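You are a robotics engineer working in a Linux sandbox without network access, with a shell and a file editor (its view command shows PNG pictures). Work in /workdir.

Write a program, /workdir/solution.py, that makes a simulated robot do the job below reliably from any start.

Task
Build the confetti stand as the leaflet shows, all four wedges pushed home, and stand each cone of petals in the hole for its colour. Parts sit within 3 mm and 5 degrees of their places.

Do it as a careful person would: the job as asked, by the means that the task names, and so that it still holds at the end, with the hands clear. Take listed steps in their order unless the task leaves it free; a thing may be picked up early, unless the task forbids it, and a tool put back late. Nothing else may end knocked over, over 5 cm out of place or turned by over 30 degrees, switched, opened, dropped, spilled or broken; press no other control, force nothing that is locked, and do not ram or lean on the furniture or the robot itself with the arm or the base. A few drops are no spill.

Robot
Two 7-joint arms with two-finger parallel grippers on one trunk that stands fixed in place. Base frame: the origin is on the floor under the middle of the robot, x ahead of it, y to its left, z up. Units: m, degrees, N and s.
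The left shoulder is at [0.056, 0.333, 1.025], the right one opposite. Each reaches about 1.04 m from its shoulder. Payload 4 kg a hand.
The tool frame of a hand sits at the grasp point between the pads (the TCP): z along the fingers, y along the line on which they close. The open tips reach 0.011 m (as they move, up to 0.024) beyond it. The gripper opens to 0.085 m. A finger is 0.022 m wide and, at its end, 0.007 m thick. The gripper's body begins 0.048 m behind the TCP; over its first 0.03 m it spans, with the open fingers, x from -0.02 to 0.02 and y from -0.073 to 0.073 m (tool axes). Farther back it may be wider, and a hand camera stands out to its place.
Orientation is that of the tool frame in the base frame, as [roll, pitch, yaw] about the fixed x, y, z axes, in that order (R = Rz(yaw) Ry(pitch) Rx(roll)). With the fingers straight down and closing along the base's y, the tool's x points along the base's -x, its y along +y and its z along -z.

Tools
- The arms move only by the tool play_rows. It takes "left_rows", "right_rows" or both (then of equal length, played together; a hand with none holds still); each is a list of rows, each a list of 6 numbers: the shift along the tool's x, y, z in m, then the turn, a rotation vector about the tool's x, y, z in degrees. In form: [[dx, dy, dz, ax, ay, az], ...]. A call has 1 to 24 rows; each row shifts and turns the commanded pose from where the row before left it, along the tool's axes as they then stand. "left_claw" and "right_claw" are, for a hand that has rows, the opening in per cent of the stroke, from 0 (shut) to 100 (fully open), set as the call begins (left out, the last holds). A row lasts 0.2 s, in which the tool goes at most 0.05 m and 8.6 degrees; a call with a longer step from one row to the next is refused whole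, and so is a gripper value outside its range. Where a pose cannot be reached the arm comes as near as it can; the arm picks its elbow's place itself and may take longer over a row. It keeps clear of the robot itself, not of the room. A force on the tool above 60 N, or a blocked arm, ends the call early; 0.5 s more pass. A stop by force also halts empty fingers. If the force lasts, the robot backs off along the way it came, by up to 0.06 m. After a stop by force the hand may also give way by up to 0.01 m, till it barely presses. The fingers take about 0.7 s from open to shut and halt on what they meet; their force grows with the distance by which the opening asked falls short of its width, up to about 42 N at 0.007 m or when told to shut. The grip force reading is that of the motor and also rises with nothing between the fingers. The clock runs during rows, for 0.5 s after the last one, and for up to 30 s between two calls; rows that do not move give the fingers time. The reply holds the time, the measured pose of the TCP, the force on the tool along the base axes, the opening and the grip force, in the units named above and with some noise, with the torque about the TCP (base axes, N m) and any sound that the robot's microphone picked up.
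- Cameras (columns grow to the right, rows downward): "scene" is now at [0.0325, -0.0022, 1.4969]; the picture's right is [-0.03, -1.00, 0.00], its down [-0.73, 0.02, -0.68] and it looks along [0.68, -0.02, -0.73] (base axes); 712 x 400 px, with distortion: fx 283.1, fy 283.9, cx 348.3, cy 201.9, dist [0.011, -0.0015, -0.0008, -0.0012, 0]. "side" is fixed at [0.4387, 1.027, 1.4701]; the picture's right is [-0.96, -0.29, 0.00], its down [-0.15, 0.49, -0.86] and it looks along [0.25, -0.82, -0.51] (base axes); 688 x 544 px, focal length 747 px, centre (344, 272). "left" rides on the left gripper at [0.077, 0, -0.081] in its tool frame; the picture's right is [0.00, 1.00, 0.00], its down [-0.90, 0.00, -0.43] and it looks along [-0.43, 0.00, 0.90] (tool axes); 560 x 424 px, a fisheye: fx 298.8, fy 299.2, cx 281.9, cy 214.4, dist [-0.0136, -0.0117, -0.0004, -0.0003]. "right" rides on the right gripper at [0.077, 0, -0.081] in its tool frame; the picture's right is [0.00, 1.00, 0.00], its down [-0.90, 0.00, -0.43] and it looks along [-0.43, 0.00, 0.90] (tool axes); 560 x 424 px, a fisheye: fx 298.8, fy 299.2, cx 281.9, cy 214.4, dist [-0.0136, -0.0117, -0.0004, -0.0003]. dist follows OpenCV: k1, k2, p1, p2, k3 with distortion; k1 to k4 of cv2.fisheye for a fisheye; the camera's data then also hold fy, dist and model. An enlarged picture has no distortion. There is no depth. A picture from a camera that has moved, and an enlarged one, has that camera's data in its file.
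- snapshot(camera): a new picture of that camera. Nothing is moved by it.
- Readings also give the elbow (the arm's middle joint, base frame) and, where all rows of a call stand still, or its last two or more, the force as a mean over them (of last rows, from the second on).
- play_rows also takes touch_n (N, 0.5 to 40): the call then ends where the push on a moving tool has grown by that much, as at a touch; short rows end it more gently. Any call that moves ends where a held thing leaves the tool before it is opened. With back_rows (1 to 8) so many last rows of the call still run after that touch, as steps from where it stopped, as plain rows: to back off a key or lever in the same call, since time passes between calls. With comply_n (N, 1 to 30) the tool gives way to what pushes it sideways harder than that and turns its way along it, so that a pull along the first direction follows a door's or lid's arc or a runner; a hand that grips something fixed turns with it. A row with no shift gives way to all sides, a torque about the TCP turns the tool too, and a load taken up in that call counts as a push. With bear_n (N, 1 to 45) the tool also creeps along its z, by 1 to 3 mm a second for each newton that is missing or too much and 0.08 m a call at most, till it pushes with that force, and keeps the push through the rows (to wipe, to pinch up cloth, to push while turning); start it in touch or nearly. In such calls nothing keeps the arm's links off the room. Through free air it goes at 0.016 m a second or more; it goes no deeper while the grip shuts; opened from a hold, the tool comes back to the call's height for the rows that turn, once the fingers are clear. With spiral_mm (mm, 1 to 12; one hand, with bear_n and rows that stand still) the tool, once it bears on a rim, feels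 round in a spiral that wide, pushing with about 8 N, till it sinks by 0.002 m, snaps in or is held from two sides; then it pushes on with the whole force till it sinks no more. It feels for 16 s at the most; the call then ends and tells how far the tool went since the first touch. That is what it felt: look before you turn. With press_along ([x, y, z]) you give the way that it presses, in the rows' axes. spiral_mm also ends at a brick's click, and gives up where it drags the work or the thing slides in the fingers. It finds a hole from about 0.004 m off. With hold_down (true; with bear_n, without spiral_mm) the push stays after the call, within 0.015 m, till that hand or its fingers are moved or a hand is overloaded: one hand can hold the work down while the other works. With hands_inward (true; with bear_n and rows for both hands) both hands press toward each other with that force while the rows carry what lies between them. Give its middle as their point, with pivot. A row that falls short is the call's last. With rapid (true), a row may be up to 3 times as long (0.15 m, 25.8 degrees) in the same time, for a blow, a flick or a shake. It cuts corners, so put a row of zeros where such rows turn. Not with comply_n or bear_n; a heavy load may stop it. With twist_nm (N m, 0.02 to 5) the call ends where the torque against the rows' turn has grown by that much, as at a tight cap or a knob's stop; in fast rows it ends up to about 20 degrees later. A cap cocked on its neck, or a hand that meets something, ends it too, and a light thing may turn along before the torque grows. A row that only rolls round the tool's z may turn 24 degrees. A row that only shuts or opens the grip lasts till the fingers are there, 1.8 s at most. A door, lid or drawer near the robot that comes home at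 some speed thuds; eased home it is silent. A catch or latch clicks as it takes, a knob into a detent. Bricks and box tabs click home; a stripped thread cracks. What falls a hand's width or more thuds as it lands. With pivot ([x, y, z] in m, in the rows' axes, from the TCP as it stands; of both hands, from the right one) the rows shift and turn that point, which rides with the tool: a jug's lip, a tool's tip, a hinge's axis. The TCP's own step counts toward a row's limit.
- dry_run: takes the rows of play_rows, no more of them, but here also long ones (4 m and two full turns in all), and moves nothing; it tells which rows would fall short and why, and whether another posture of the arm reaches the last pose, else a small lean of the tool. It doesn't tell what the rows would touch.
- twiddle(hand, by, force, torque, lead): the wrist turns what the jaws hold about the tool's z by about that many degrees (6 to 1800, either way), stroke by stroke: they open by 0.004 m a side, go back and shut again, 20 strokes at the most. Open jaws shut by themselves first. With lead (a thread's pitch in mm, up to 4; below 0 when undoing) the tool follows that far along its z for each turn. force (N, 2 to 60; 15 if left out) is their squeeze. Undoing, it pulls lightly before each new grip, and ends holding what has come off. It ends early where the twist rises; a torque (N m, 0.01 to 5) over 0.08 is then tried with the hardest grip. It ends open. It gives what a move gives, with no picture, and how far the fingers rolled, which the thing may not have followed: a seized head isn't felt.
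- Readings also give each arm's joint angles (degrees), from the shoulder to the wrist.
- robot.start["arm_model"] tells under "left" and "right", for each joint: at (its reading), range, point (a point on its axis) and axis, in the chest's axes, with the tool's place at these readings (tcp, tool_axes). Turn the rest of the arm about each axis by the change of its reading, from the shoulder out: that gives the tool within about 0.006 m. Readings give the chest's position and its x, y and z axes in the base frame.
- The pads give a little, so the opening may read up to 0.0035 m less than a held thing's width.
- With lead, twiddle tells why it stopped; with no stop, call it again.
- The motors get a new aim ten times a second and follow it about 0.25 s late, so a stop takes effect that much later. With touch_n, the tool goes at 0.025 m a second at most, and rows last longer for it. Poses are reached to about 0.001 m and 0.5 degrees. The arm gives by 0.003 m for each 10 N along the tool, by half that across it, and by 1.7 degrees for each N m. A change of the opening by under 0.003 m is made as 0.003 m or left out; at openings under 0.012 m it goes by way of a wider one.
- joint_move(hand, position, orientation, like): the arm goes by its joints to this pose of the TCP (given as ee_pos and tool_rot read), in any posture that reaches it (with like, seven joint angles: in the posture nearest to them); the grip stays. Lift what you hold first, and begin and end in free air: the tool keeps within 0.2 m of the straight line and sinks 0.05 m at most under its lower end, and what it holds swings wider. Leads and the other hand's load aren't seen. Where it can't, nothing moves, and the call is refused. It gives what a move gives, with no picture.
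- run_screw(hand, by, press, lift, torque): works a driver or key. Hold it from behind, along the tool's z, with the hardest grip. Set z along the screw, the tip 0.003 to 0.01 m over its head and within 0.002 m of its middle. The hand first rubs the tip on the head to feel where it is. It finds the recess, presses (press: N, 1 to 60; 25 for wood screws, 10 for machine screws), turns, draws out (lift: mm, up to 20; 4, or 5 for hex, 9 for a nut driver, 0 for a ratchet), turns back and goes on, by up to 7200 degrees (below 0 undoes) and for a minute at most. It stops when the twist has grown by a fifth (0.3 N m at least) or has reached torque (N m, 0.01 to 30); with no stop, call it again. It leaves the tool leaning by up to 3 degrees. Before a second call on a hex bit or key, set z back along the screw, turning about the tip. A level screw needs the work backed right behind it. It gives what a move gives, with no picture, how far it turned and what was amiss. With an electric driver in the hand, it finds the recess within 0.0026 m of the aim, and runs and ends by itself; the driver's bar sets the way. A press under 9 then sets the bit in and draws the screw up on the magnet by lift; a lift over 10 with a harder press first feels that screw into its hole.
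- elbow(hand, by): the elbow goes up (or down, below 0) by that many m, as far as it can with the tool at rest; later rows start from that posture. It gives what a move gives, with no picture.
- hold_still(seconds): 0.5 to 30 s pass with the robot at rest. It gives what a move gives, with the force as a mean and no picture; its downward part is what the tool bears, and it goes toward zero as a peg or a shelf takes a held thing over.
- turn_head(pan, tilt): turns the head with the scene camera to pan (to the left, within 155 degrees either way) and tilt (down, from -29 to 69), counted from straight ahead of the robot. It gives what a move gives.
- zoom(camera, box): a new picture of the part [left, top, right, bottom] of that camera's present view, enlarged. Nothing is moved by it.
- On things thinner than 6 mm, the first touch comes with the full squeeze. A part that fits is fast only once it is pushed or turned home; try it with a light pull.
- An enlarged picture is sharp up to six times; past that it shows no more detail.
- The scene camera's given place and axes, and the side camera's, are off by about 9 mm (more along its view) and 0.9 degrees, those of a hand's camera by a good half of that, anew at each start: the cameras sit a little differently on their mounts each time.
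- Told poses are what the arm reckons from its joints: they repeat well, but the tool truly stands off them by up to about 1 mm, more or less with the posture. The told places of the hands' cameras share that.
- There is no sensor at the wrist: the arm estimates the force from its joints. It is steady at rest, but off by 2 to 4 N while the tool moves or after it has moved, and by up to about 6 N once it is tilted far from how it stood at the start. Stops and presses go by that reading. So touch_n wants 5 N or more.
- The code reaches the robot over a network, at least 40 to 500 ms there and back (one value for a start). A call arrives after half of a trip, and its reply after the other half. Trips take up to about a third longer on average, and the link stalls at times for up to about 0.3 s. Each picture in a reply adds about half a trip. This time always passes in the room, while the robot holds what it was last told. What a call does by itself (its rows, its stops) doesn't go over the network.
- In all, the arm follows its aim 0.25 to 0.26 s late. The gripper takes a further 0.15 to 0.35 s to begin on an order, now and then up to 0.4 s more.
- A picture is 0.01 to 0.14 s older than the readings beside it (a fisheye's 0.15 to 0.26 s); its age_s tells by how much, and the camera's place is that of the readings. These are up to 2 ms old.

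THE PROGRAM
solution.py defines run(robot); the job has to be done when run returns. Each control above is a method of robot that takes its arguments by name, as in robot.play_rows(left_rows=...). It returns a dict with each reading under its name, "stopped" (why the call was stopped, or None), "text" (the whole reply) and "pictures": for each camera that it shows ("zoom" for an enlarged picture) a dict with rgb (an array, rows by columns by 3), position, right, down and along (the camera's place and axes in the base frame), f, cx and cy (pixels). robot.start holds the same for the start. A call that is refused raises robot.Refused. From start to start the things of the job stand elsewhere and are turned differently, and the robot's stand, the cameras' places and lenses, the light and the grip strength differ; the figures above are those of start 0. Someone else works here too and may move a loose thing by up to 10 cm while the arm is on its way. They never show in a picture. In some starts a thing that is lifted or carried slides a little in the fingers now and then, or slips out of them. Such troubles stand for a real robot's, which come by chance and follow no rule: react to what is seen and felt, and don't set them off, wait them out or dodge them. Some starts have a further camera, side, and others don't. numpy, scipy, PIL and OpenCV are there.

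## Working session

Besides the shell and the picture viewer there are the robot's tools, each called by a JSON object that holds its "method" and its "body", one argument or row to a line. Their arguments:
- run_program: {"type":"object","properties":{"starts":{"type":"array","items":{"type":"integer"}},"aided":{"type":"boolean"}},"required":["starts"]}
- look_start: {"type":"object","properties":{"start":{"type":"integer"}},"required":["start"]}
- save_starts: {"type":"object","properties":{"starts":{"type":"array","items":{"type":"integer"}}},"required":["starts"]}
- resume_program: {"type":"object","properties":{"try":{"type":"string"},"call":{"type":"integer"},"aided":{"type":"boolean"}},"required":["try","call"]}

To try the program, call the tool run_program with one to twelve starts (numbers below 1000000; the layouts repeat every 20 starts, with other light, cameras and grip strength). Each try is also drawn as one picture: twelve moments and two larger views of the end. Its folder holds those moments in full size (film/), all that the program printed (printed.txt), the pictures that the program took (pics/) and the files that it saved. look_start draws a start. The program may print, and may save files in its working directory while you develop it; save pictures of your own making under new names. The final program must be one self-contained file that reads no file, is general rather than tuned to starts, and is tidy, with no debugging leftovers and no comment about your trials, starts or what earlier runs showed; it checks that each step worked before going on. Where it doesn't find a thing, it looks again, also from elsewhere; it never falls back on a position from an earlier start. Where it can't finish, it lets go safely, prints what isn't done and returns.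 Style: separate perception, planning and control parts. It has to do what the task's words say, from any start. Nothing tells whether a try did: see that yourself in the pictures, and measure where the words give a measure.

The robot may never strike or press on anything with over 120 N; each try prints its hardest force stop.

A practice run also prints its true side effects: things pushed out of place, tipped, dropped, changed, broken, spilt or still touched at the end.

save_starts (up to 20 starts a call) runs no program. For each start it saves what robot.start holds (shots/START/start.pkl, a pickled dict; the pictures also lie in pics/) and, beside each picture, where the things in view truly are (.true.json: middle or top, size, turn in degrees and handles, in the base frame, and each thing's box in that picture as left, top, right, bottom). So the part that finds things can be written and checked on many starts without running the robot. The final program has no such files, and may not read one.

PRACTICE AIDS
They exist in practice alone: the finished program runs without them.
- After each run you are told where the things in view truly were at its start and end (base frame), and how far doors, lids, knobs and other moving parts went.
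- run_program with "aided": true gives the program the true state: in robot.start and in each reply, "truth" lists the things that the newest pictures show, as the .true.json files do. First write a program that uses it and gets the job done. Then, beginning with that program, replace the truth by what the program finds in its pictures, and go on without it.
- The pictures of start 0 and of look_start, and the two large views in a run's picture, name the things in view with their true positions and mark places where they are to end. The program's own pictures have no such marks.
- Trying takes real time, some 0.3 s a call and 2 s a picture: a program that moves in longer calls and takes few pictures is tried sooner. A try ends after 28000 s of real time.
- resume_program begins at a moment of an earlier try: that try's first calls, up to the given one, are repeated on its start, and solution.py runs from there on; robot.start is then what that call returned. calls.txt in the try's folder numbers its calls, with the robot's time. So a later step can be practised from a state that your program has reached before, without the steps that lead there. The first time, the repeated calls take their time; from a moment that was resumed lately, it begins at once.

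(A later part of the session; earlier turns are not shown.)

```bash
cd /workdir/dev && wc -l p*.py && cat build.sh dev_tail.py && cat p0_head.py p1_solids.py
```

```text
  101 p0_head.py
  272 p1_solids.py
  217 p2_perception.py
  140 p2b_finding.py
  324 p3_planning.py
  172 p4_control.py
  141 p5_bench.py
  351 p6_job.py
 1718 total
#!/bin/bash
# build.sh final | build.sh [RESUME] [STOP] [experiment file]
cd /workdir/dev
if [ "$1" = final ]; then cat $(ls p[0-9]*_*.py | LC_ALL=C sort) > ../solution.py; exit; fi
{ cat $(ls p[0-9]*_*.py | LC_ALL=C sort); echo; echo "RESUME, STOP, VERBOSE, DUMP, EXPERIMENT = '$1', '$2', 1, ${DUMP:-0}, None"; cat dev_tail.py; [ -n "$3" ] && cat $3; } > ../solution.py
python3 -m pyflakes ../solution.py 2>/dev/null | head; python3 -c "import ast;ast.parse(open('../solution.py').read())"


# ================= development harness (not part of the final program) =================
import pickle, time, traceback, io, os
np.set_printoptions(suppress=True, precision=2, linewidth=200)
_T0 = time.time()
_log = open('log.txt', 'w'); _say = print
def print(*a, **k):
    k.pop('file', None); k['flush'] = True; _say(*a, file=_log, **k)
    if not str(a[0]).startswith((' ', '==')) or str(a[0]).startswith('== end'): _say(*[str(x)[-600:] for x in a])
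def _six(T): return np.r_[T[:3, 3] * 1000, np.degrees(rotvec(T[:3, :3]))].round(1)
class _Proxy:
    def __init__(s, robot, n=0):
        s.last = robot.start
        s._r, s.n, s.start, s.Refused, s.truth, s.t = robot, n, robot.start, robot.Refused, None, 0
    def __getattr__(s, name):
        f = getattr(s._r, name)
        def call(**k):
            s.n += 1
            try: r = f(**k)
            except s.Refused as e:
                s.n -= 1; print('  REFUSED', name, str(e)[:300]); raise
            if name == 'play_rows':
                with open('moves.pkl', 'ab') as o: pickle.dump((k, {a: b for a, b in s.last.items() if a.startswith(('left', 'right'))}, {a: b for a, b in r.items() if a.startswith(('left', 'right', 'stopped'))}), o)
            if 'left_ee_pos' in r: s.last = r
            if r.get('truth'): s.truth = r['truth']
            s.t = r.get('time', s.t)
            if name in ('play_rows', 'joint_move', 'hold_still') and VERBOSE:
                h = k.get('hand') or ('left' if 'left_rows' in k else 'right')
                extra = [l for l in r['text'].split('\n') if l and not l.startswith(('left_', 'right_', 'chest', 'head', 'time', 'left joints', 'right joints'))]
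                opts = {a: (round(b, 1) if isinstance(b, float) else b) for a, b in k.items() if not a.endswith('rows') and name == 'play_rows'}
                print(f"  #{s.n} t={r['time']:.0f} {name[:5]} {h[0]} n={len(k.get(h + '_rows', []))} {opts or ''} p={(np.array(r[h + '_ee_pos']) * 1000).round(1)} F={np.array(r[h + '_ft_force'])} M={np.array(r[h + '_wrist_torque'])} gap={r[h + '_finger_gap'] * 1000:.1f}/{r[h + '_gripper_force']} q={np.round(r[h + '_joint angles']).astype(int)}", (r['stopped'] or '')[:90], ' | '.join(e for e in extra if not e.startswith('stopped in'))[:200])
            return r
        return call
def _draw(v, things, scenery):
    im = v.rgb[:, :, ::-1].copy()
    im = np.clip(255 * (im / max(60., np.percentile(im, 98))) ** 0.7, 0, 255).astype(np.uint8)
    for t in things:
        for u in visible_edges(v, t, [*things, *scenery], 500)[1]:
            cv2.circle(im, tuple(np.round(u * 16).astype(int).tolist()), 7, (0, 255, 0), -1, cv2.LINE_AA, 4)
    return cv2.resize(im, (im.shape[1] * 400 // im.shape[0], 400), interpolation=cv2.INTER_AREA)
_measure = Bench.measure
def _measure_logged(self, views, things, *a, **k):
    n = self.machine.robot.n
    if DUMP: _dump((self, views, things, a, k), f'm{n:04d}.pkl')
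    before = [t.T for t in things]
    s = _measure(self, views, things, *a, **k)
    print(f'  MEASURE #{n}', [v.camera[0] for v in views], *[f'{t.name}:{s[t][0]:.2f}/{s[t][1]}{_six(inverse(b) @ t.T) if apart(b, t.T)[0] > 4e-4 or apart(b, t.T)[1] > .3 else ""}' for t, b in zip(things, before) if s[t][1] and (t.name != 'cone' or len(things) < 4 or s[t][0] < .5 or apart(b, t.T)[0] > 1e-3)],
          *[f'off{x.name[0]}{((x.T - x.told)[:3, 3] * 1000).round(1)}' for x in self.machine.arms])
    if views: cv2.imwrite(f'm{n:04d}.jpg', np.hstack([_draw(v, things, self.things) for v in views]), [cv2.IMWRITE_JPEG_QUALITY, 88])
    return s
Bench.measure = _measure_logged
_zoom = Machine.zoom
def _zoom_logged(self, *a, **k):
    v = _zoom(self, *a, **k)
    if DUMP and v is not None and self.robot.n < 60: pickle.dump(v.__dict__, open(f'v{self.robot.n:04d}.pkl', 'wb'))
    return v
Machine.zoom = _zoom_logged
_calibrate = calibrate
def calibrate(*a):
    m, s = _calibrate(*a); print('  calibrated', round(s, 2), {k: _six(v) for k, v in m.items()}, [_six(g[0].T) for g in a[1]]); return m, s
_misplacement = misplacement
def misplacement(thing, seat):
    m = _misplacement(thing, seat); print('  misplacement', thing.name, m * 1000, _six(inverse(seat) @ thing.T)); return m
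def _shapes(): return {k: v for k, v in globals().items() if isinstance(v, Shape)}
class _P(pickle.Pickler):
    def persistent_id(s, o):
        if isinstance(o, _Proxy): return 'robot'
        if isinstance(o, Shape): return next((k for k, v in _shapes().items() if v is o), None)
        if isinstance(o, type) and globals().get(o.__name__) is o and o.__name__ in _OWN: return 'class:' + o.__name__
_OWN = [k for k, v in list(globals().items()) if isinstance(v, type) and v.__module__ == Thing.__module__]
def _dump(o, f):
    with open(f, 'wb') as h: _P(h).dump(o)
def _load(f, robot=None):
    class U(pickle.Unpickler):
        def persistent_load(s, k): return robot if k == 'robot' else globals()[k.replace('class:', '')]
    return U(open(f, 'rb')).load()
_step = Job.step
def _step_logged(self):
    r = self.machine.robot
    print(f'== {self.steps[0][0]} at call {r.n} t={r.t:.0f} real={time.time() - _T0:.0f}', flush=True)
    _dump(self, f'ck{r.n:04d}.pkl')
    if STOP and self.steps[0][0].startswith(STOP): raise KeyboardInterrupt
    _step(self)
Job.step = _step_logged
def run(robot):
    if RESUME:
        p = _Proxy(robot, int(RESUME[-8:-4])); job = _load('/workdir/runs/' + RESUME, p); job.machine._read(robot.start); job.bench.__dict__.setdefault('origins', {})
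    else:
        p = _Proxy(robot); job = Job(p)
    try: (EXPERIMENT or Job.run)(job)
    except KeyboardInterrupt: pass
    except Exception as e: print(' ' + traceback.format_exc()); print('FAILED', job.steps[0][0], repr(e))
    print(f'== end t={p.t:.0f} calls={p.n} real={time.time() - _T0:.0f} left: {len(job.steps)}')
"""Builds the confetti stand from its leaflet and fills it with the cones of petals.

The file has five parts: geometry, models of the things, perception, planning and control,
followed by the steps of the job. Lengths are in metres unless a name or a comment says mm.
"""
import itertools

import cv2
import numpy as np
from scipy.spatial import ConvexHull
from scipy.spatial.distance import cdist
from scipy.spatial.transform import Rotation

MM = 0.001


# ======================================================================================
# Geometry
# ======================================================================================

def pose(rotation=None, position=(0, 0, 0)):
    T = np.eye(4)
    if rotation is not None:
        T[:3, :3] = rotation
    T[:3, 3] = position
    return T


def shift(x=0.0, y=0.0, z=0.0):
    return pose(None, (x, y, z))


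def rot(vector):
    return cv2.Rodrigues(np.asarray(vector, float))[0]


def rotvec(rotation):
    return Rotation.from_matrix(rotation).as_rotvec()


def rot_x(degrees):
    return rot([np.radians(degrees), 0, 0])


def rot_y(degrees):
    return rot([0, np.radians(degrees), 0])


def rot_z(degrees):
    return rot([0, 0, np.radians(degrees)])


def inverse(T):
    return np.linalg.inv(T)


def apply(T, points):
    return np.asarray(points, float) @ T[:3, :3].T + T[:3, 3]


def nudge(six):
    """The pose made of a shift and a rotation vector."""
    return pose(rot(six[3:]), six[:3])


def flat(x, y, z, yaw):
    return pose(rot_z(yaw), (x, y, z))


def yaw_of(T):
    return np.degrees(np.arctan2(T[1, 0], T[0, 0]))


def wrap(degrees):
    return (degrees + 180) % 360 - 180


def unit(v):
    return v / np.maximum(np.linalg.norm(v, axis=-1, keepdims=True), 1e-12)


def apart(A, B):
    """Distance and angle (degrees) between two poses."""
    return np.linalg.norm(A[:3, 3] - B[:3, 3]), np.degrees(np.linalg.norm(rotvec(A[:3, :3].T @ B[:3, :3])))


def blend(A, B, share):
    turn = rotvec(A[:3, :3].T @ B[:3, :3])
    return pose(A[:3, :3] @ rot(turn * share), A[:3, 3] + (B[:3, 3] - A[:3, 3]) * share)


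def tipping(up):
    """The least turn that brings that axis of a body upright."""
    axis = np.cross(up, (0, 0, 1))
    return rot(unit(axis if np.linalg.norm(axis) > 1e-6 else np.array([0, 1.0, 0])) * np.arccos(np.clip(up[2], -1, 1)))


def pointing(yaw, lean, roll=0.0):
    """Tool orientation: fingers down, leaning toward the heading yaw, camera on the upper side."""
    return rot_z(yaw) @ rot_y(-lean) @ np.diag([1.0, -1.0, -1.0]) @ rot_z(roll)



# ======================================================================================
# Models of the things
# ======================================================================================

class Plate:
    """A flat outline with holes (mm), drawn out between two levels along the third axis (by names, or as rows)."""

    def __init__(self, outline, levels, axes="xyz", holes=()):
        self.loops = [self._wound(outline, 1)] + [self._wound(hole, -1) for hole in holes]
        self.levels = np.array(levels) * MM
        self.frame = np.eye(3)[["xyz".index(axis) for axis in axes]] if isinstance(axes, str) else axes
        self.starts = np.vstack(self.loops)
        self.runs = np.vstack([np.roll(loop, -1, 0) - loop for loop in self.loops])
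        self.corners = np.vstack([np.c_[self.loops[0], np.full(len(self.loops[0]), level)]
                                  for level in self.levels]) @ self.frame

    @staticmethod
    def _wound(points, sense):
        loop = np.array(points, float) * MM
        area = np.sum(loop[:, 0] * np.roll(loop[:, 1], -1) - loop[:, 1] * np.roll(loop[:, 0], -1))
        return loop if area * sense > 0 else loop[::-1]

    def edges(self):
        """Yields each edge as its two ends and the normals of its two faces."""
        for loop in self.loops:
            ahead = np.roll(loop, -1, 0)
            runs = unit(ahead - loop)
            walls = np.c_[runs[:, 1], -runs[:, 0], np.zeros(len(loop))]
            for i in range(len(loop)):
                for level, cap in zip(self.levels, (-1.0, 1.0)):
                    yield np.array([[*loop[i], level], [*ahead[i], level], walls[i], [0, 0, cap]]) @ self.frame
                if walls[i] @ walls[i - 1] < 0.9:
                    yield np.array([[*loop[i], self.levels[0]], [*loop[i], self.levels[1]],
                                    walls[i], walls[i - 1]]) @ self.frame

    def hides(self, points, eye):
        """Whether the plate lies between each point and the eye."""
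        points, eye = points @ self.frame.T, self.frame @ eye
        rays = eye - points
        depth = np.where(np.abs(rays[:, 2:]) < 1e-9, 1e-9, rays[:, 2:])
        cuts = np.clip(np.sort((self.levels - points[:, 2:]) / depth, axis=1), 0, 1)
        near = points[:, :2] + cuts[:, :1] * rays[:, :2]
        far = points[:, :2] + cuts[:, 1:] * rays[:, :2]
        close = (cuts[:, 1] > cuts[:, 0]) & np.all(np.maximum(near, far) >= self.starts.min(0), 1) \
            & np.all(np.minimum(near, far) <= self.starts.max(0), 1)
        offset = self.starts - near[close, None]
        run = (far - near)[close, None] + 1e-9
        det = run[..., 0] * self.runs[:, 1] - run[..., 1] * self.runs[:, 0] + 1e-30
        on_ray = (offset[..., 0] * self.runs[:, 1] - offset[..., 1] * self.runs[:, 0]) / det
        on_edge = (offset[..., 0] * run[..., 1] - offset[..., 1] * run[..., 0]) / det
        crossed = (on_edge >= 0) & (on_edge < 1) & (on_ray > 0)
        hidden = np.zeros(len(points), bool)
        hidden[close] = (crossed & (on_ray < 1)).any(1) | (crossed.sum(1) % 2 == 1)
        return hidden


class Hull:
    """The convex body around some points (mm)."""

    def __init__(self, points):
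        self.corners = np.array(points, float) * MM
        self.hull = ConvexHull(self.corners)
        self.planes = np.unique(self.hull.equations.round(9), axis=0)

    def edges(self):
        normals = self.hull.equations[:, :3]
        for i, neighbours in enumerate(self.hull.neighbors):
            for k, j in enumerate(neighbours):
                if j > i and normals[i] @ normals[j] < 0.999:
                    yield np.vstack([self.corners[np.delete(self.hull.simplices[i], k)], normals[i], normals[j]])

    def hides(self, points, eye):
        outside = points @ self.planes[:, :3].T + self.planes[:, 3]
        rate = (eye - points) @ self.planes[:, :3].T + 1e-15
        cut = -outside / rate
        enters = np.where(rate < 0, cut, 0).max(1)
        leaves = np.where(rate > 0, cut, 1).min(1)
        return np.maximum(enters, 0) < np.minimum(leaves, 1)


class Shape:
    """A rigid body: solids with points along their edges to see it by, and blocks to keep clear of.

    A block is (x range, y range, z range, radius of its upright edges) in mm; left out, each solid gives one.
    """

    def __init__(self, solids, blocks=None, spacing=1.5, keep=None):
        self.solids = solids
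        every = np.vstack([solid.corners for solid in solids])
        self.corners = np.array(list(itertools.product(*zip(every.min(0), every.max(0)))))
        self.middle = self.corners.mean(0)
        self.radius = np.linalg.norm(self.corners[0] - self.middle)
        samples = []
        for start, end, face_a, face_b in itertools.chain(*(solid.edges() for solid in solids)):
            count = max(1, round(np.linalg.norm(end - start) / (spacing * MM)))
            samples += [[start + (end - start) * (i + 0.5) / count, unit(end - start), face_a, face_b]
                        for i in range(count)]
        samples = np.array(samples)
        if keep is not None:
            samples = samples[keep(*samples[:, 0].T / MM)]
        samples = samples[np.argsort(np.arange(len(samples)) * 0.618034 % 1)]  # any leading share is spread evenly
        self.points, self.tangents, self.face_a, self.face_b = samples.transpose(1, 0, 2)
        self.spacing = spacing * MM
        blocks = blocks or [(*zip(solid.corners.min(0) / MM, solid.corners.max(0) / MM), 0) for solid in solids]
        spans = np.array([block[:3] for block in blocks], float) * MM
        self.block_middles, self.block_halves = spans.mean(2), (spans[..., 1] - spans[..., 0]) / 2
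        self.block_rounding = np.array([block[3] for block in blocks]) * MM

    def hides(self, T, points, eye):
        """Whether the body, standing at T, lies between each point and the eye."""
        local = inverse(T)
        points, eye = apply(local, points), apply(local, eye)
        rays = unit(points - eye)
        near = np.linalg.norm(np.cross(rays, self.middle - eye), axis=1) < self.radius
        hidden = np.zeros(len(points), bool)
        if near.any():
            hidden[near] = np.any([solid.hides(points[near], eye) for solid in self.solids], axis=0)
        return hidden

    def resting(self, up):
        """The body's pose when it lies with that axis up, on the plane z = 0 and with its middle over the origin."""
        turn = tipping(unit(np.array(up, float)))
        lowest = min((solid.corners @ turn[2]).min() for solid in self.solids)
        return pose(turn, (*-(turn @ self.middle)[:2], -lowest))

    def skin(self):
        """Points spread over the body, for keeping it clear of others while it is carried."""
        return self.points[:max(40, int(len(self.points) * self.spacing / 0.012))]


class Thing:
    """A body somewhere in the room."""

    def __init__(self, name, shape, T):
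        self.name, self.shape, self.T = name, shape, T

    @property
    def middle(self):
        return apply(self.T, self.shape.middle)

    @property
    def corners(self):
        return apply(self.T, self.shape.corners)

    @property
    def up(self):
        """Which of its own axes points up."""
        k = np.argmax(np.abs(self.T[2, :3]))
        return tuple(int(np.sign(self.T[2, k])) * (i == k) for i in range(3))


def box(x, y, z):
    return Hull(list(itertools.product(x, y, z)))


def rectangle(u, v, half_u, half_v):
    return [(u - half_u, v - half_v), (u + half_u, v - half_v), (u + half_u, v + half_v), (u - half_u, v + half_v)]


def circle(u, v, radius, count=32):
    angles = np.arange(count) * 2 * np.pi / count
    return list(zip(u + radius * np.cos(angles), v + radius * np.sin(angles)))


def bevelled(u, half, start, end, bevel, at_start):
    """A notch (bevelled where it starts) or a tab (bevelled where it ends) on an edge that runs along u."""
    way = np.sign(end - start)
    if at_start:
        flank = [(half + bevel[0], start), (half, start + way * bevel[1]), (half, end)]
    else:
        flank = [(half, start), (half, end - way * bevel[1]), (half - bevel[0], end)]
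    return [(u - du, v) for du, v in flank] + [(u + du, v) for du, v in flank[::-1]]


# The kit, in mm. The stand's frame sits on top of the base: x to the back, y along the shelves.
TABLE = 0.74
SPAN = 135                                           # from the middle to each side
TIERS = {"lower": (-34, 86), "upper": (31, 126)}     # a tab's x and the shoulder under it
SHELF_THICKNESS, TAB_HEIGHT, TENON_DEPTH = 9, 29, 14
RAIL_NOTCH, SIGN_NOTCH = (-78, 20), (78, 169.4)      # x and floor of the notches in a side
NOTCH_DEPTH, BOARD_NOTCH_DEPTH = 16, 10
HOLES = [96, 48, 0, -48, -96]                        # along a shelf, from left to right as the robot sees it
CONE_PROUD = 24.5                                    # a cone's rim over the board that holds it
TRAY_SPOTS = [(72 * i - 108, 72 * j) for i in range(3) for j in (1, 0, -1)] + [(108, 0)]


def make_side():
    (low_x, low_z), (up_x, up_z) = TIERS["lower"], TIERS["upper"]
    outline = [(-90, 0), (-90, 36), *bevelled(RAIL_NOTCH[0], 3, 36, RAIL_NOTCH[1], (2, 3), True), (-66, 36),
               (-66, low_z), *bevelled(low_x, 12, low_z, low_z + TAB_HEIGHT, (3, 3), False), (-0.8, low_z),
               (-0.8, up_z), *bevelled(up_x, 12, up_z, up_z + TAB_HEIGHT, (3, 3), False), (66.2, up_z),
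               (66.2, 185), *bevelled(SIGN_NOTCH[0], 3, 185, SIGN_NOTCH[1], (2, 3), True), (90, 185),
               (90, 0), *bevelled(0, 40, 0, -TENON_DEPTH, (2, 2), False)[::-1]]
    holes = [rectangle(x, z + 13.7, 4.5, 5) for x, z in TIERS.values()]
    steps = [((-90, 90), 36), ((-66, 90), low_z), ((-1, 90), up_z), ((66, 90), 185),
             *(((x - 12, x + 12), z + TAB_HEIGHT) for x, z in TIERS.values())]
    return Shape([Plate(outline, (-4.5, 4.5), "xzy", holes)], [(x, (-4.5, 4.5), (0, top), 0) for x, top in steps])


def make_board(height):
    notches = [point for y in (-SPAN, SPAN) for point in bevelled(y, 5, 0, BOARD_NOTCH_DEPTH, (2, 3), True)]
    return Shape([Plate([(-155, 0), *notches, (155, 0), (155, height), (-155, height)], (-2.5, 2.5), "yzx")])


BASE = Shape([Plate(rectangle(0, 0, 95, 170), (-22, 0), holes=[rectangle(0, y, 41, 5.4) for y in (-SPAN, SPAN)])])
SIDE = make_side()
RAIL, SIGN = make_board(30), make_board(52)
SHELF = Shape([Plate(rectangle(0, 0, 28, 170), (-SHELF_THICKNESS, 0),
                     holes=[circle(0, y, 16.5) for y in HOLES] + [rectangle(0, y, 12.7, 5.2) for y in (-SPAN, SPAN)])])
WEDGE = Shape([box((-7.7, 7.7), (-11.8, 0), (0, 14.6)),
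               Hull([(x * sign, y, z) for x, y, *levels in ((4, 0, 0, 8.4), (4, 14, 0, 8), (2.6, 18.1, 1.2, 6.4))
                     for sign in (-1, 1) for z in levels])], spacing=0.5)
CONE = Shape([Hull([(*point, 0) for point in circle(0, 0, 20.8)] + [(*point, -110) for point in circle(0, 0, 1.5)])],
             [((-r, r), (-r, r), z, r) for r, z in ((21, (-12, 0)), (19, (-40, -12)), (14, (-110, -40)))],
             spacing=1.4, keep=lambda x, y, z: z > -105)
RACK = Shape([box((-95, 95), (-50, 50), (0, 20))])
HOLDER = Shape([box((-40, 40), (-165, 165), (0, 14))])
CARRIER = Shape([box((-65, 65), (-150, 150), (0, 6)), *(box((-65, 65), (y - 6, y + 6), (6, 14)) for y in (-120, 120))])
TRAY = Shape([Plate(rectangle(0, 0, 138, 100.5), (86, 92)), box((-138, -132), (-100.5, 100.5), (0, 86)),
              box((132, 138), (-100.5, 100.5), (0, 86)), box((-138, 138), (-100.5, 100.5), (0, 5))],
             [((-138, 138), (-100.5, 100.5), (0, 92), 0)])

# The leaflet leans back on its foot. Its last panel shows the stand from above, here with the panel's middle and scale.
SHEET_AXES = np.array([[0, -1, 0], [0, 0, 1], [-1, 0, 0]]) @ rot_y(30).T
PLAN_MIDDLE, PLAN_SCALE = np.array([100.6, 45.2]), 0.361
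LEAFLET = Shape([Plate(rectangle(0, 150, 210, 150), (-0.2, 0), SHEET_AXES,
                       [rectangle(*PLAN_MIDDLE, 170 * PLAN_SCALE, 95 * PLAN_SCALE),
                        *(rectangle(u, v, 49.8, 43) for u in (-151, -50.3, 50.3, 151) for v in (138.5, 226))])],
                [((25 * k, 165), (-210, 210), (-7, 44 * (k + 1)), 0) for k in range(6)], spacing=4)

# How the kit is laid out: each carrier, its height over the table, its usual heading, and the parts on it.
KIT = {
    "carrier": (CARRIER, 0, 0, [("shelf", SHELF, shift(x * MM, 0, 0.023)) for x in (-43, 43)]),
    "base": (BASE, 0.022, 0, []),
    "rack": (RACK, 0, 0, [("side", SIDE, shift(0, y * MM, 0.020)) for y in (30, -30)]),
    "holder": (HOLDER, 0, -90, [("rail", RAIL, shift(-0.025, 0, 0.006)), ("sign", SIGN, shift(0.025, 0, 0.006))]),
    "tray": (TRAY, 0, 0, [("cone", CONE, shift(x * MM, y * MM, (92 + CONE_PROUD) * MM)) for x, y in TRAY_SPOTS]),
    "leaflet": (LEAFLET, 0.007, 0, []),
}


# The axes that may point up when a part lies by itself.
UPRIGHT = (0, 0, 1)
RESTS = {"wedge": [UPRIGHT, (1, 0, 0), (-1, 0, 0), (0, 1, 0), (0, 0, -1)]}


def fingertip(gap):
    """How far the fingers reach beyond the TCP at that opening."""
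    return np.sqrt(0.0575 ** 2 - (gap / 2 - 0.0057) ** 2) - 0.0335


def hand_spheres(gap):
    """The gripper at that opening as spheres (x, y, z, radius) in the tool frame."""
    half, tip = gap / MM / 2, fingertip(gap) / MM
    knuckle = np.array([half + 7.5, tip - 44])
    swing = np.arctan2(knuckle[1] + 77.5, knuckle[0] - 13.2) - np.arctan2(44, 37) - 0.12
    crank = np.array([30.6 + 31.7 * np.cos(swing), -83.5 + 31.7 * np.sin(swing)])
    heel = knuckle + (18, -6.5)
    links = [((half + 3.5, tip - 3.5), (half + 3.5, tip - 34), 3.5, (-7.5, 0, 7.5)),
             ((half + 8, tip - 13), (half + 8, tip - 36), 4, (-5, 5)),
             ((half + 10, tip - 40), heel, 7, (-7, 7)),
             (knuckle, (13.2, -77.5), 6.5, (-13, 0, 13)),
             (heel, crank, 7, (-7, 7)),
             (crank, (30.6, -83.5), 8, (-7, 7))]
    spheres = [(x, side * y, z, radius) for start, end, radius, across in links for x in across for side in (-1, 1)
               for y, z in np.linspace(start, end, 1 + round(np.hypot(*np.subtract(end, start)) / (1.3 * radius)))]
    spheres += [(0, y, -68, 20) for y in (-20, 0, 20)] + [(0, 0, z, 44) for z in range(-108, -310, -25)]
    spheres += [(-44, y, z, 18) for y in (-6, 6) for z in (-90, -106)] + [(52, 0, -105, 12)]
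    spheres += [(82, y, -97, 22) for y in (-8, 8)] + [(55, y, -149, 25) for y in (-25, 0, 25)]
    return np.array(spheres) * MM
```

```bash
cd /workdir/dev && cat p2_perception.py
```

```text
# ======================================================================================
# Perception: pictures, and fitting models to their edges
# ======================================================================================

def camera_pose(picture):
    axes = np.array([picture[key] for key in ("right", "down", "along")]).T
    return pose(Rotation.from_matrix(axes).as_matrix(), picture["position"])


def sight_lengths(eye, rays, spheres):
    """How far each ray from the eye goes before one of the spheres blocks it."""
    middles = spheres[:, :3] - eye
    slack = np.sum(middles ** 2, 1) - (spheres[:, 3] + MM) ** 2
    along = rays @ middles[slack > 0].T
    return np.where(along > np.sqrt(slack[slack > 0]), along, np.inf).min(1, initial=np.inf)


class View:
    """An enlarged picture, the place of its camera, and how far it sees past the robot."""
    CELL, BORDER, DIRECTIONS = 6, 5, 8

    def __init__(self, camera, picture, mount, robot_spheres):
        self.camera, self.rgb = camera, picture["rgb"]
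        self.told = camera_pose(picture)
        self.T = self.told @ mount
        self.f, self.centre = picture["f"], np.array([picture["cx"], picture["cy"]]) - 0.5
        self.size = np.array(self.rgb.shape[1::-1])
        cells = np.stack(np.meshgrid(*(np.arange(self.CELL / 2, n + self.CELL, self.CELL) for n in self.size)), -1)
        lengths = sight_lengths(self.T[:3, 3], self.rays(cells.reshape(-1, 2)), robot_spheres)
        self.sight = cv2.erode(lengths.reshape(cells.shape[:2]).astype(np.float32), np.ones((3, 3)))
        self.cache = {}

    def rays(self, pixels):
        return unit(np.c_[(pixels - self.centre) / self.f, np.ones(len(pixels))]) @ self.T[:3, :3].T

    def project(self, points):
        local = apply(inverse(self.T), points)
        return local[..., :2] / np.maximum(local[..., 2:], MM) * self.f + self.centre

    def range(self, points):
        return np.linalg.norm(points - self.T[:3, 3], axis=-1)

    def shows(self, points):
        """Whether each point is in the picture and not behind the robot."""
        pixels = self.project(points)
        inside = np.all((pixels > self.BORDER) & (pixels < self.size - 1 - self.BORDER), 1)
        cells = (np.clip(pixels, 0, self.size - 1) // self.CELL).astype(int)
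        return inside & (self.range(points) < self.sight[cells[:, 1], cells[:, 0]])

    def sample(self, pixels, blur=1):
        """The colours at an array of rows of pixels."""
        if blur not in self.cache:
            self.cache[blur] = cv2.GaussianBlur(self.rgb.astype(np.float32), (0, 0), 0.7 * blur)
        return cv2.remap(self.cache[blur], pixels.astype(np.float32), None, cv2.INTER_LINEAR,
                         borderMode=cv2.BORDER_REPLICATE)

    def nearness(self, tolerance):
        """By direction, row and column: the nearness to an edge that runs that way, less what chance gives."""
        if ("nearness", tolerance) not in self.cache:
            image = cv2.GaussianBlur(np.log(self.rgb.astype(np.float32) + 25), (0, 0), 1.0) * 1000
            dx, dy = cv2.Sobel(image, -1, 1, 0), cv2.Sobel(image, -1, 0, 1)
            strongest = np.argmax(dx ** 2 + dy ** 2, 2)[..., None]
            dx, dy = (np.take_along_axis(d, strongest, 2)[..., 0] for d in (dx, dy))
            floor = max(160.0, 2.5 * np.median(np.hypot(dx, dy)))
            edges = cv2.Canny(dx.astype(np.int16), dy.astype(np.int16), floor, 1.8 * floor, L2gradient=True) > 0
            turns = np.arctan2(dx, -dy) / np.pi * self.DIRECTIONS
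            maps = []
            for k in range(self.DIRECTIONS):
                alike = np.abs((turns - k + self.DIRECTIONS / 2) % self.DIRECTIONS - self.DIRECTIONS / 2) < 0.9
                distance = cv2.distanceTransform((~(edges & alike)).astype(np.uint8), cv2.DIST_L2, 3)
                near = np.exp(-0.5 * np.minimum(distance / tolerance, 10) ** 2)
                maps.append(near - 0.8 * cv2.blur(near, (12 * tolerance,) * 2))
            self.cache["nearness", tolerance] = np.pad(maps, ((0, 0), (1, 1), (1, 1)))
        return self.cache["nearness", tolerance]


def visible_edges(view, thing, scenery, limit):
    """Points on the thing's edges that the view should show (thing's frame), their pixels and their directions."""
    shape = thing.shape
    to_eye = unit(apply(inverse(thing.T), view.T[:3, 3]) - shape.points)
    a, b = np.sum(to_eye * shape.face_a, 1), np.sum(to_eye * shape.face_b, 1)
    sharp = np.sum(shape.face_a * shape.face_b, 1) < 0.9
    chosen = np.flatnonzero(np.where(sharp, np.maximum(a, b) > 0.05, a * b < 0))
    chosen = chosen[view.shows(apply(thing.T, shape.points[chosen]))][:limit]
    lifted = apply(thing.T, shape.points[chosen] + unit(shape.face_a[chosen] + shape.face_b[chosen]) * 0.3 * MM)
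    for other in scenery:
        if len(chosen):
            clear = ~other.shape.hides(other.T, lifted, view.T[:3, 3])
            chosen, lifted = chosen[clear], lifted[clear]
    points = shape.points[chosen]
    pixels = view.project(apply(thing.T, points))
    return points, pixels, unit(view.project(apply(thing.T, points + shape.tangents[chosen] * 0.1 * MM)) - pixels)


class Match:
    """The edges that a view shows within some reach of a thing's model, each as a plane through the camera."""

    def __init__(self, view, thing, scenery, reach):
        self.view, self.thing = view, thing
        self.points, pixels, runs = visible_edges(view, thing, scenery, 400)
        self.count = len(self.points)
        if not self.count:
            return
        self.pixel = np.median(view.range(apply(thing.T, self.points))) / view.f
        self.noise = np.hypot(0.3 * self.pixel, 0.12 * MM)
        width = max(reach / self.pixel, 2.5)
        stride = int(2 ** max(0, np.ceil(np.log2(width / 12))))
        steps = np.arange(-round(width / stride) - 2, round(width / stride) + 3) * stride
        across = np.c_[-runs[:, 1], runs[:, 0]]
        lines = pixels[:, None] + steps[:, None] * across[:, None]
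        profiles = np.mean([view.sample(lines + k * stride * runs[:, None], stride) for k in range(-2, 3)], 0)
        slopes = np.linalg.norm(profiles[:, 2:] - profiles[:, :-2], axis=2) \
            / (np.linalg.norm(profiles.mean(1), axis=1, keepdims=True) + 40)
        inner = slopes[:, 1:-1]
        peaks = np.where((inner >= slopes[:, :-2]) & (inner >= slopes[:, 2:]), inner, 0)
        best = np.argmax(np.sqrt(peaks) * np.exp(-0.5 * (steps[2:-2] / (0.7 * width)) ** 2), 1)
        before, at, after = (slopes[np.arange(self.count), best + k] for k in range(3))
        fine = np.clip(0.5 * (before - after) / np.minimum(before - 2 * at + after, -1e-9), -1, 1)
        found = pixels + (steps[2:-2][best] + fine * stride)[:, None] * across
        self.planes = unit(np.c_[across, -np.sum(across * (found - view.centre), 1) / view.f])
        self.strength = np.clip((peaks[np.arange(self.count), best] - 0.015) / 0.045, 0, 1)

    def misses(self):
        return np.sum(apply(inverse(self.view.T) @ self.thing.T, self.points) * self.planes, 1)

    def hits(self):
        return np.sum(np.minimum(2 * self.strength, 1) * (np.abs(self.misses()) < 2.5 * self.noise))


class Freedom:
    """A way in which things or views may move together in a fit.

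    The spread is what is expected along and about the axes of the frame (mm and degrees; 0 locks an axis).
    The frame is anything with a pose T; left out, each item moves in its own.
    """

    def __init__(self, items, spread, frame=None):
        self.items, self.frame, self.moved = list(items), frame, np.eye(4)
        self.expect(spread)

    def expect(self, spread):
        self.spread = np.r_[np.array(spread[:3]) * MM, np.radians(spread[3:])]

    def used(self):
        """How far it has moved, counted in spreads."""
        return np.r_[self.moved[:3, 3], rotvec(self.moved[:3, :3])] / np.where(self.spread > 0, self.spread, np.inf)

    def slopes(self, match):
        """How the misses of a match change with each of the six axes."""
        slopes = np.zeros((match.count, 6))
        for item, sign in ((match.thing, 1), (match.view, -1)):
            if item in self.items:
                to_frame = inverse((self.frame or item).T)
                normals = match.planes @ (to_frame @ match.view.T)[:3, :3].T
                slopes += sign * np.c_[normals, np.cross(apply(to_frame @ match.thing.T, match.points), normals)]
        return slopes * self.spread

    def move(self, change):
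        self.moved = self.moved @ change
        for item, frame in [(item, (self.frame or item).T) for item in self.items]:
            item.T = frame @ change @ inverse(frame) @ item.T


def adjust(views, things, freedoms, scenery, reaches=(4, 2.5, 1.5, 0.8)):
    """Moves the freedoms till the things' edges lie on those in the views, looking ever less far (mm) for them.

    Returns for each thing the share of its edge points that lie on an edge, and how many are in sight.
    """
    scenery = list(dict.fromkeys([*things, *scenery]))
    matches = []
    for reach in reaches:
        matches = [Match(view, thing, scenery, reach * MM) for view in views for thing in things]
        matches = [match for match in matches if match.count]
        for _ in range(3 if freedoms else 0):
            curvature = np.eye(6 * len(freedoms))
            pull = -np.concatenate([freedom.used() for freedom in freedoms])
            for match in matches:
                misses = match.misses()
                slopes = np.hstack([freedom.slopes(match) for freedom in freedoms])
                trust = 1 / (1 + (misses / max(0.5 * reach * MM, 2.5 * match.noise)) ** 2) ** 2
                weights = match.strength * trust * min(0.3, 40 / match.count) / match.noise ** 2
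                curvature += slopes.T @ (slopes * weights[:, None])
                pull -= slopes.T @ (weights * misses)
            for freedom, step in zip(freedoms, np.linalg.solve(curvature, pull).reshape(-1, 6)):
                freedom.move(nudge(step * freedom.spread))
    counts = {thing: sum(match.count for match in matches if match.thing is thing) for thing in things}
    return {thing: (sum(match.hits() for match in matches if match.thing is thing) / max(count, 1), count)
            for thing, count in counts.items()}


def search(views, things, frame, span, turn, tolerance, scenery=()):
    """Tries the things all over the xy plane of a frame and turned about its z, as far as span (m) and turn (degrees).

    Returns the best moves with their scores, the best first.
    """
    line = np.linspace(-span, span, 2 * round(span / tolerance) + 1)
    offsets = np.array([(x, y, 0) for x in line for y in line]) @ frame[:3, :3].T
    radius = max(np.linalg.norm(thing.corners - frame[:3, 3], axis=1).max() for thing in things)
    found = []
    for angle in np.linspace(-turn, turn, 2 * round(np.radians(turn) * radius / (1.6 * tolerance)) + 1):
        move = frame @ pose(rot_z(angle)) @ inverse(frame)
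        turned = [Thing(thing.name, thing.shape, move @ thing.T) for thing in things]
        total, count = np.zeros(len(offsets)), 0
        for view in views:
            nearness = view.nearness(max(1, round(0.7 * tolerance * view.f / view.range(frame[:3, 3]))))
            for thing in turned:
                points, _, runs = visible_edges(view, thing, [*turned, *scenery], max(30, 240 // len(things)))
                ways = np.round(np.arctan2(runs[:, 1], runs[:, 0]) / np.pi * view.DIRECTIONS).astype(int)
                pixels = view.project(apply(thing.T, points) + offsets[:, None])
                pixels = np.clip(pixels + 1.5, 0, view.size + 1).astype(int)
                total += nearness[ways % view.DIRECTIONS, pixels[..., 1], pixels[..., 0]].sum(1)
                count += len(points)
        best = np.argmax(total)
        found.append((total[best] / (count + 20), pose(None, offsets[best]) @ move))
    return sorted(found, key=lambda entry: -entry[0])
```

```bash
cd /workdir/dev && cat p2b_finding.py
```

```text
# ======================================================================================
# Perception: finding the things
# ======================================================================================

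ON_TABLE = (20, 20, 0, 0, 0, 8)                      # spreads for Freedom
ARM_ERROR = (0.6, 0.6, 0.6, 0.07, 0.07, 0.07)
TABLE_SPOTS = [(x, y) for x in (0.64, 0.94) for y in (-0.45, -0.15, 0.15, 0.45)]


def move_all(things, move):
    for thing in things:
        thing.T = move @ thing.T


def overall(support):
    """The share of all edge points in sight that lie on an edge."""
    return sum(share * count for share, count in support.values()) / (sum(count for _, count in support.values()) + 20)


def locate(views, things, spots, span, turn, tolerance, scenery=(), spread=ON_TABLE):
    """Moves things that stand together to where the views show them, if the first is within span of one of the spots.

    Returns the share of their edges that the views bear out there.
    """
    frames, found = [thing.T for thing in things], []

    def put(move):
        for thing, T in zip(things, frames):
            thing.T = move @ T

    for spot in spots:
        to_spot = shift(*(np.asarray(spot)[:2] - frames[0][:2, 3]))
        put(to_spot)
        centre = shift(*things[0].T[:3, 3])
        found += [(score, move @ to_spot) for score, move in search(views, things, centre, span, turn, tolerance, scenery)]
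    tried = []
    for _, move in sorted(found, key=lambda entry: -entry[0]):
        gaps = [apart(move @ frames[0], other @ frames[0]) for _, other in tried]
        if len(tried) < 4 and all(distance > 2.5 * tolerance or angle > 25 for distance, angle in gaps):
            put(move)
            centre, size = shift(*things[0].T[:3, 3]), things[0].shape.radius
            move_all(things, search(views, things, centre, 1.2 * tolerance, np.degrees(1.6 * tolerance / size),
                                    0.3 * tolerance, scenery)[0][1])
            support = adjust(views, things, [Freedom(things, spread, things[0])], scenery,
                             np.array([0.6, 0.4, 0.25, 0.15]) * tolerance / MM)
            tried.append((overall(support), things[0].T @ inverse(frames[0])))
    share, move = max(tried, key=lambda entry: entry[0])
    put(move)
    return share


def calibrate(views, groups, scenery):
    """Finds how each camera sits on its mount from views of the same groups of things, which it places as well.

    The first group serves as the landmark. Returns the mounts and the share of edges of the group that fits worst.
    """
    things, landmark = [thing for group in groups for thing in group], groups[0]
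    for view in views:
        view.T = view.told
    stations = [Freedom([view], (15, 15, 15, 1.2, 1.2, 1.2)) for view in views]
    for view, station in zip(views, stations):
        for span, turn, tolerance in ((0.042, 3, 0.006), (0.008, 1.5, 0.002)):
            move = search([view], landmark, shift(*landmark[0].T[:3, 3]), span, turn, tolerance, scenery)[0][1]
            station.move(inverse(view.T) @ inverse(move) @ view.T)
        adjust([view], landmark, [station], scenery, (7, 5, 3.5, 2.5, 1.5))
    for group in groups[1:]:
        locate(views, group, [group[0].T[:3, 3]], 0.04, 3, 0.006, scenery=[t for t in scenery if t not in group])
    adjust(views, things, [*stations, *(Freedom(group, (5, 5, 0, 0, 0, 1), group[0]) for group in groups[1:])],
           scenery, (5, 3.5, 2.5, 1.5))
    for view, station in zip(views, stations):
        station.expect(np.array(ARM_ERROR) / (20 if view.camera == "scene" else 1))
    mounts = {view.camera: np.eye(4) for view in views}
    for _ in range(2):
        cameras = {camera: Freedom([view for view in views if view.camera == camera], (10, 10, 10, 1, 1, 1))
                   for camera in mounts}
        places = [Freedom(group, (30, 30, 0, 0, 0, 3), group[0]) for group in groups]
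        play = [Freedom([thing], (0.4, 0.4, 0.1, 0, 0, 0.15)) for group in groups for thing in group[1:]]
        support = adjust(views, things, [*cameras.values(), *stations, *places, *play], scenery, (2.5, 1.5, 0.8))
        mounts = {camera: mounts[camera] @ freedom.moved for camera, freedom in cameras.items()}
        for view in views:
            view.T = view.told @ mounts[view.camera]
        stations = [Freedom([view], ARM_ERROR) for view in views if view.camera != "scene"]
    return mounts, min(overall({thing: support[thing] for thing in group}) for group in groups)


def wedge_spots(view, scenery):
    """The middles of the small red-brown patches on the free table top, the likeliest first."""
    cell = 1.5 * MM
    xs, ys = np.meshgrid(np.arange(0.48, 1.05, cell), np.arange(-0.57, 0.57, cell))
    points = np.stack([xs, ys, np.full_like(xs, TABLE + 0.007)], -1)
    pixels = view.project(points).astype(np.float32)
    taken = np.zeros(view.rgb.shape[:2], np.uint8)
    for thing in scenery:
        cv2.fillConvexPoly(taken, cv2.convexHull(view.project(thing.corners).round().astype(np.int32)), 1)
    free = view.shows(points.reshape(-1, 3)).reshape(xs.shape) & (cv2.remap(taken, pixels, None, cv2.INTER_NEAREST) == 0)
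    colours = np.log(view.sample(pixels) + 12)
    redness = colours[..., 0] - colours[..., 1]
    patch = free & (redness > np.median(redness[free]) + 0.18)
    patch = cv2.morphologyEx(patch.astype(np.uint8), cv2.MORPH_OPEN, np.ones((4, 4)))
    count, labels = cv2.connectedComponents(patch)
    areas = np.bincount(labels.ravel()) * (cell / MM) ** 2
    oddness = np.abs(np.log(areas / 520))
    return [points[labels == k].mean(0) for k in np.argsort(oddness) if k and oddness[k] < 1.2]


def mean_colour(view, T, radius, scenery):
    """The colour of a disc in the xy plane of T, or None where the view doesn't show it."""
    disc = apply(T, [(*point, 0) for share in (0.3, 0.65, 1) for point in circle(0, 0, radius * share, 16)])
    if not view.shows(disc).all() or any(thing.shape.hides(thing.T, disc, view.T[:3, 3]).any() for thing in scenery):
        return None
    return view.sample(view.project(disc)[None])[0].mean(0)


def sort_colours(colours):
    """Names each colour red, pink or white by how pale it is among the others; None if they don't fall into three."""
    if any(colour is None for colour in colours):
        return None
    paleness = np.array([colour[1] / colour[0] for colour in colours])
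    ordered = np.sort(paleness)
    gaps = np.diff(ordered)
    widest = np.argsort(-gaps)
    if gaps[widest[1]] < 1.5 * gaps[widest[2]]:
        return None
    return [("red", "pink", "white")[np.sum(value > ordered[widest[:2]])] for value in paleness]


def read_leaflet(view, leaflet, scenery):
    """The colour that the leaflet's view from above gives for each hole, by (tier, y)."""
    holes = [(tier, y) for tier in TIERS for y in HOLES]
    spots = [np.r_[PLAN_MIDDLE + PLAN_SCALE * np.array([-y, TIERS[tier][0]]), 1] * MM for tier, y in holes]
    names = sort_colours([mean_colour(view, leaflet.T @ pose(SHEET_AXES.T) @ shift(*spot), 0.005, scenery)
                          for spot in spots])
    return names and dict(zip(holes, names))


def read_cones(view, cones):
    names = sort_colours([mean_colour(view, cone.T, 0.012, []) for cone in cones])
    return names and dict(zip(cones, names))
```

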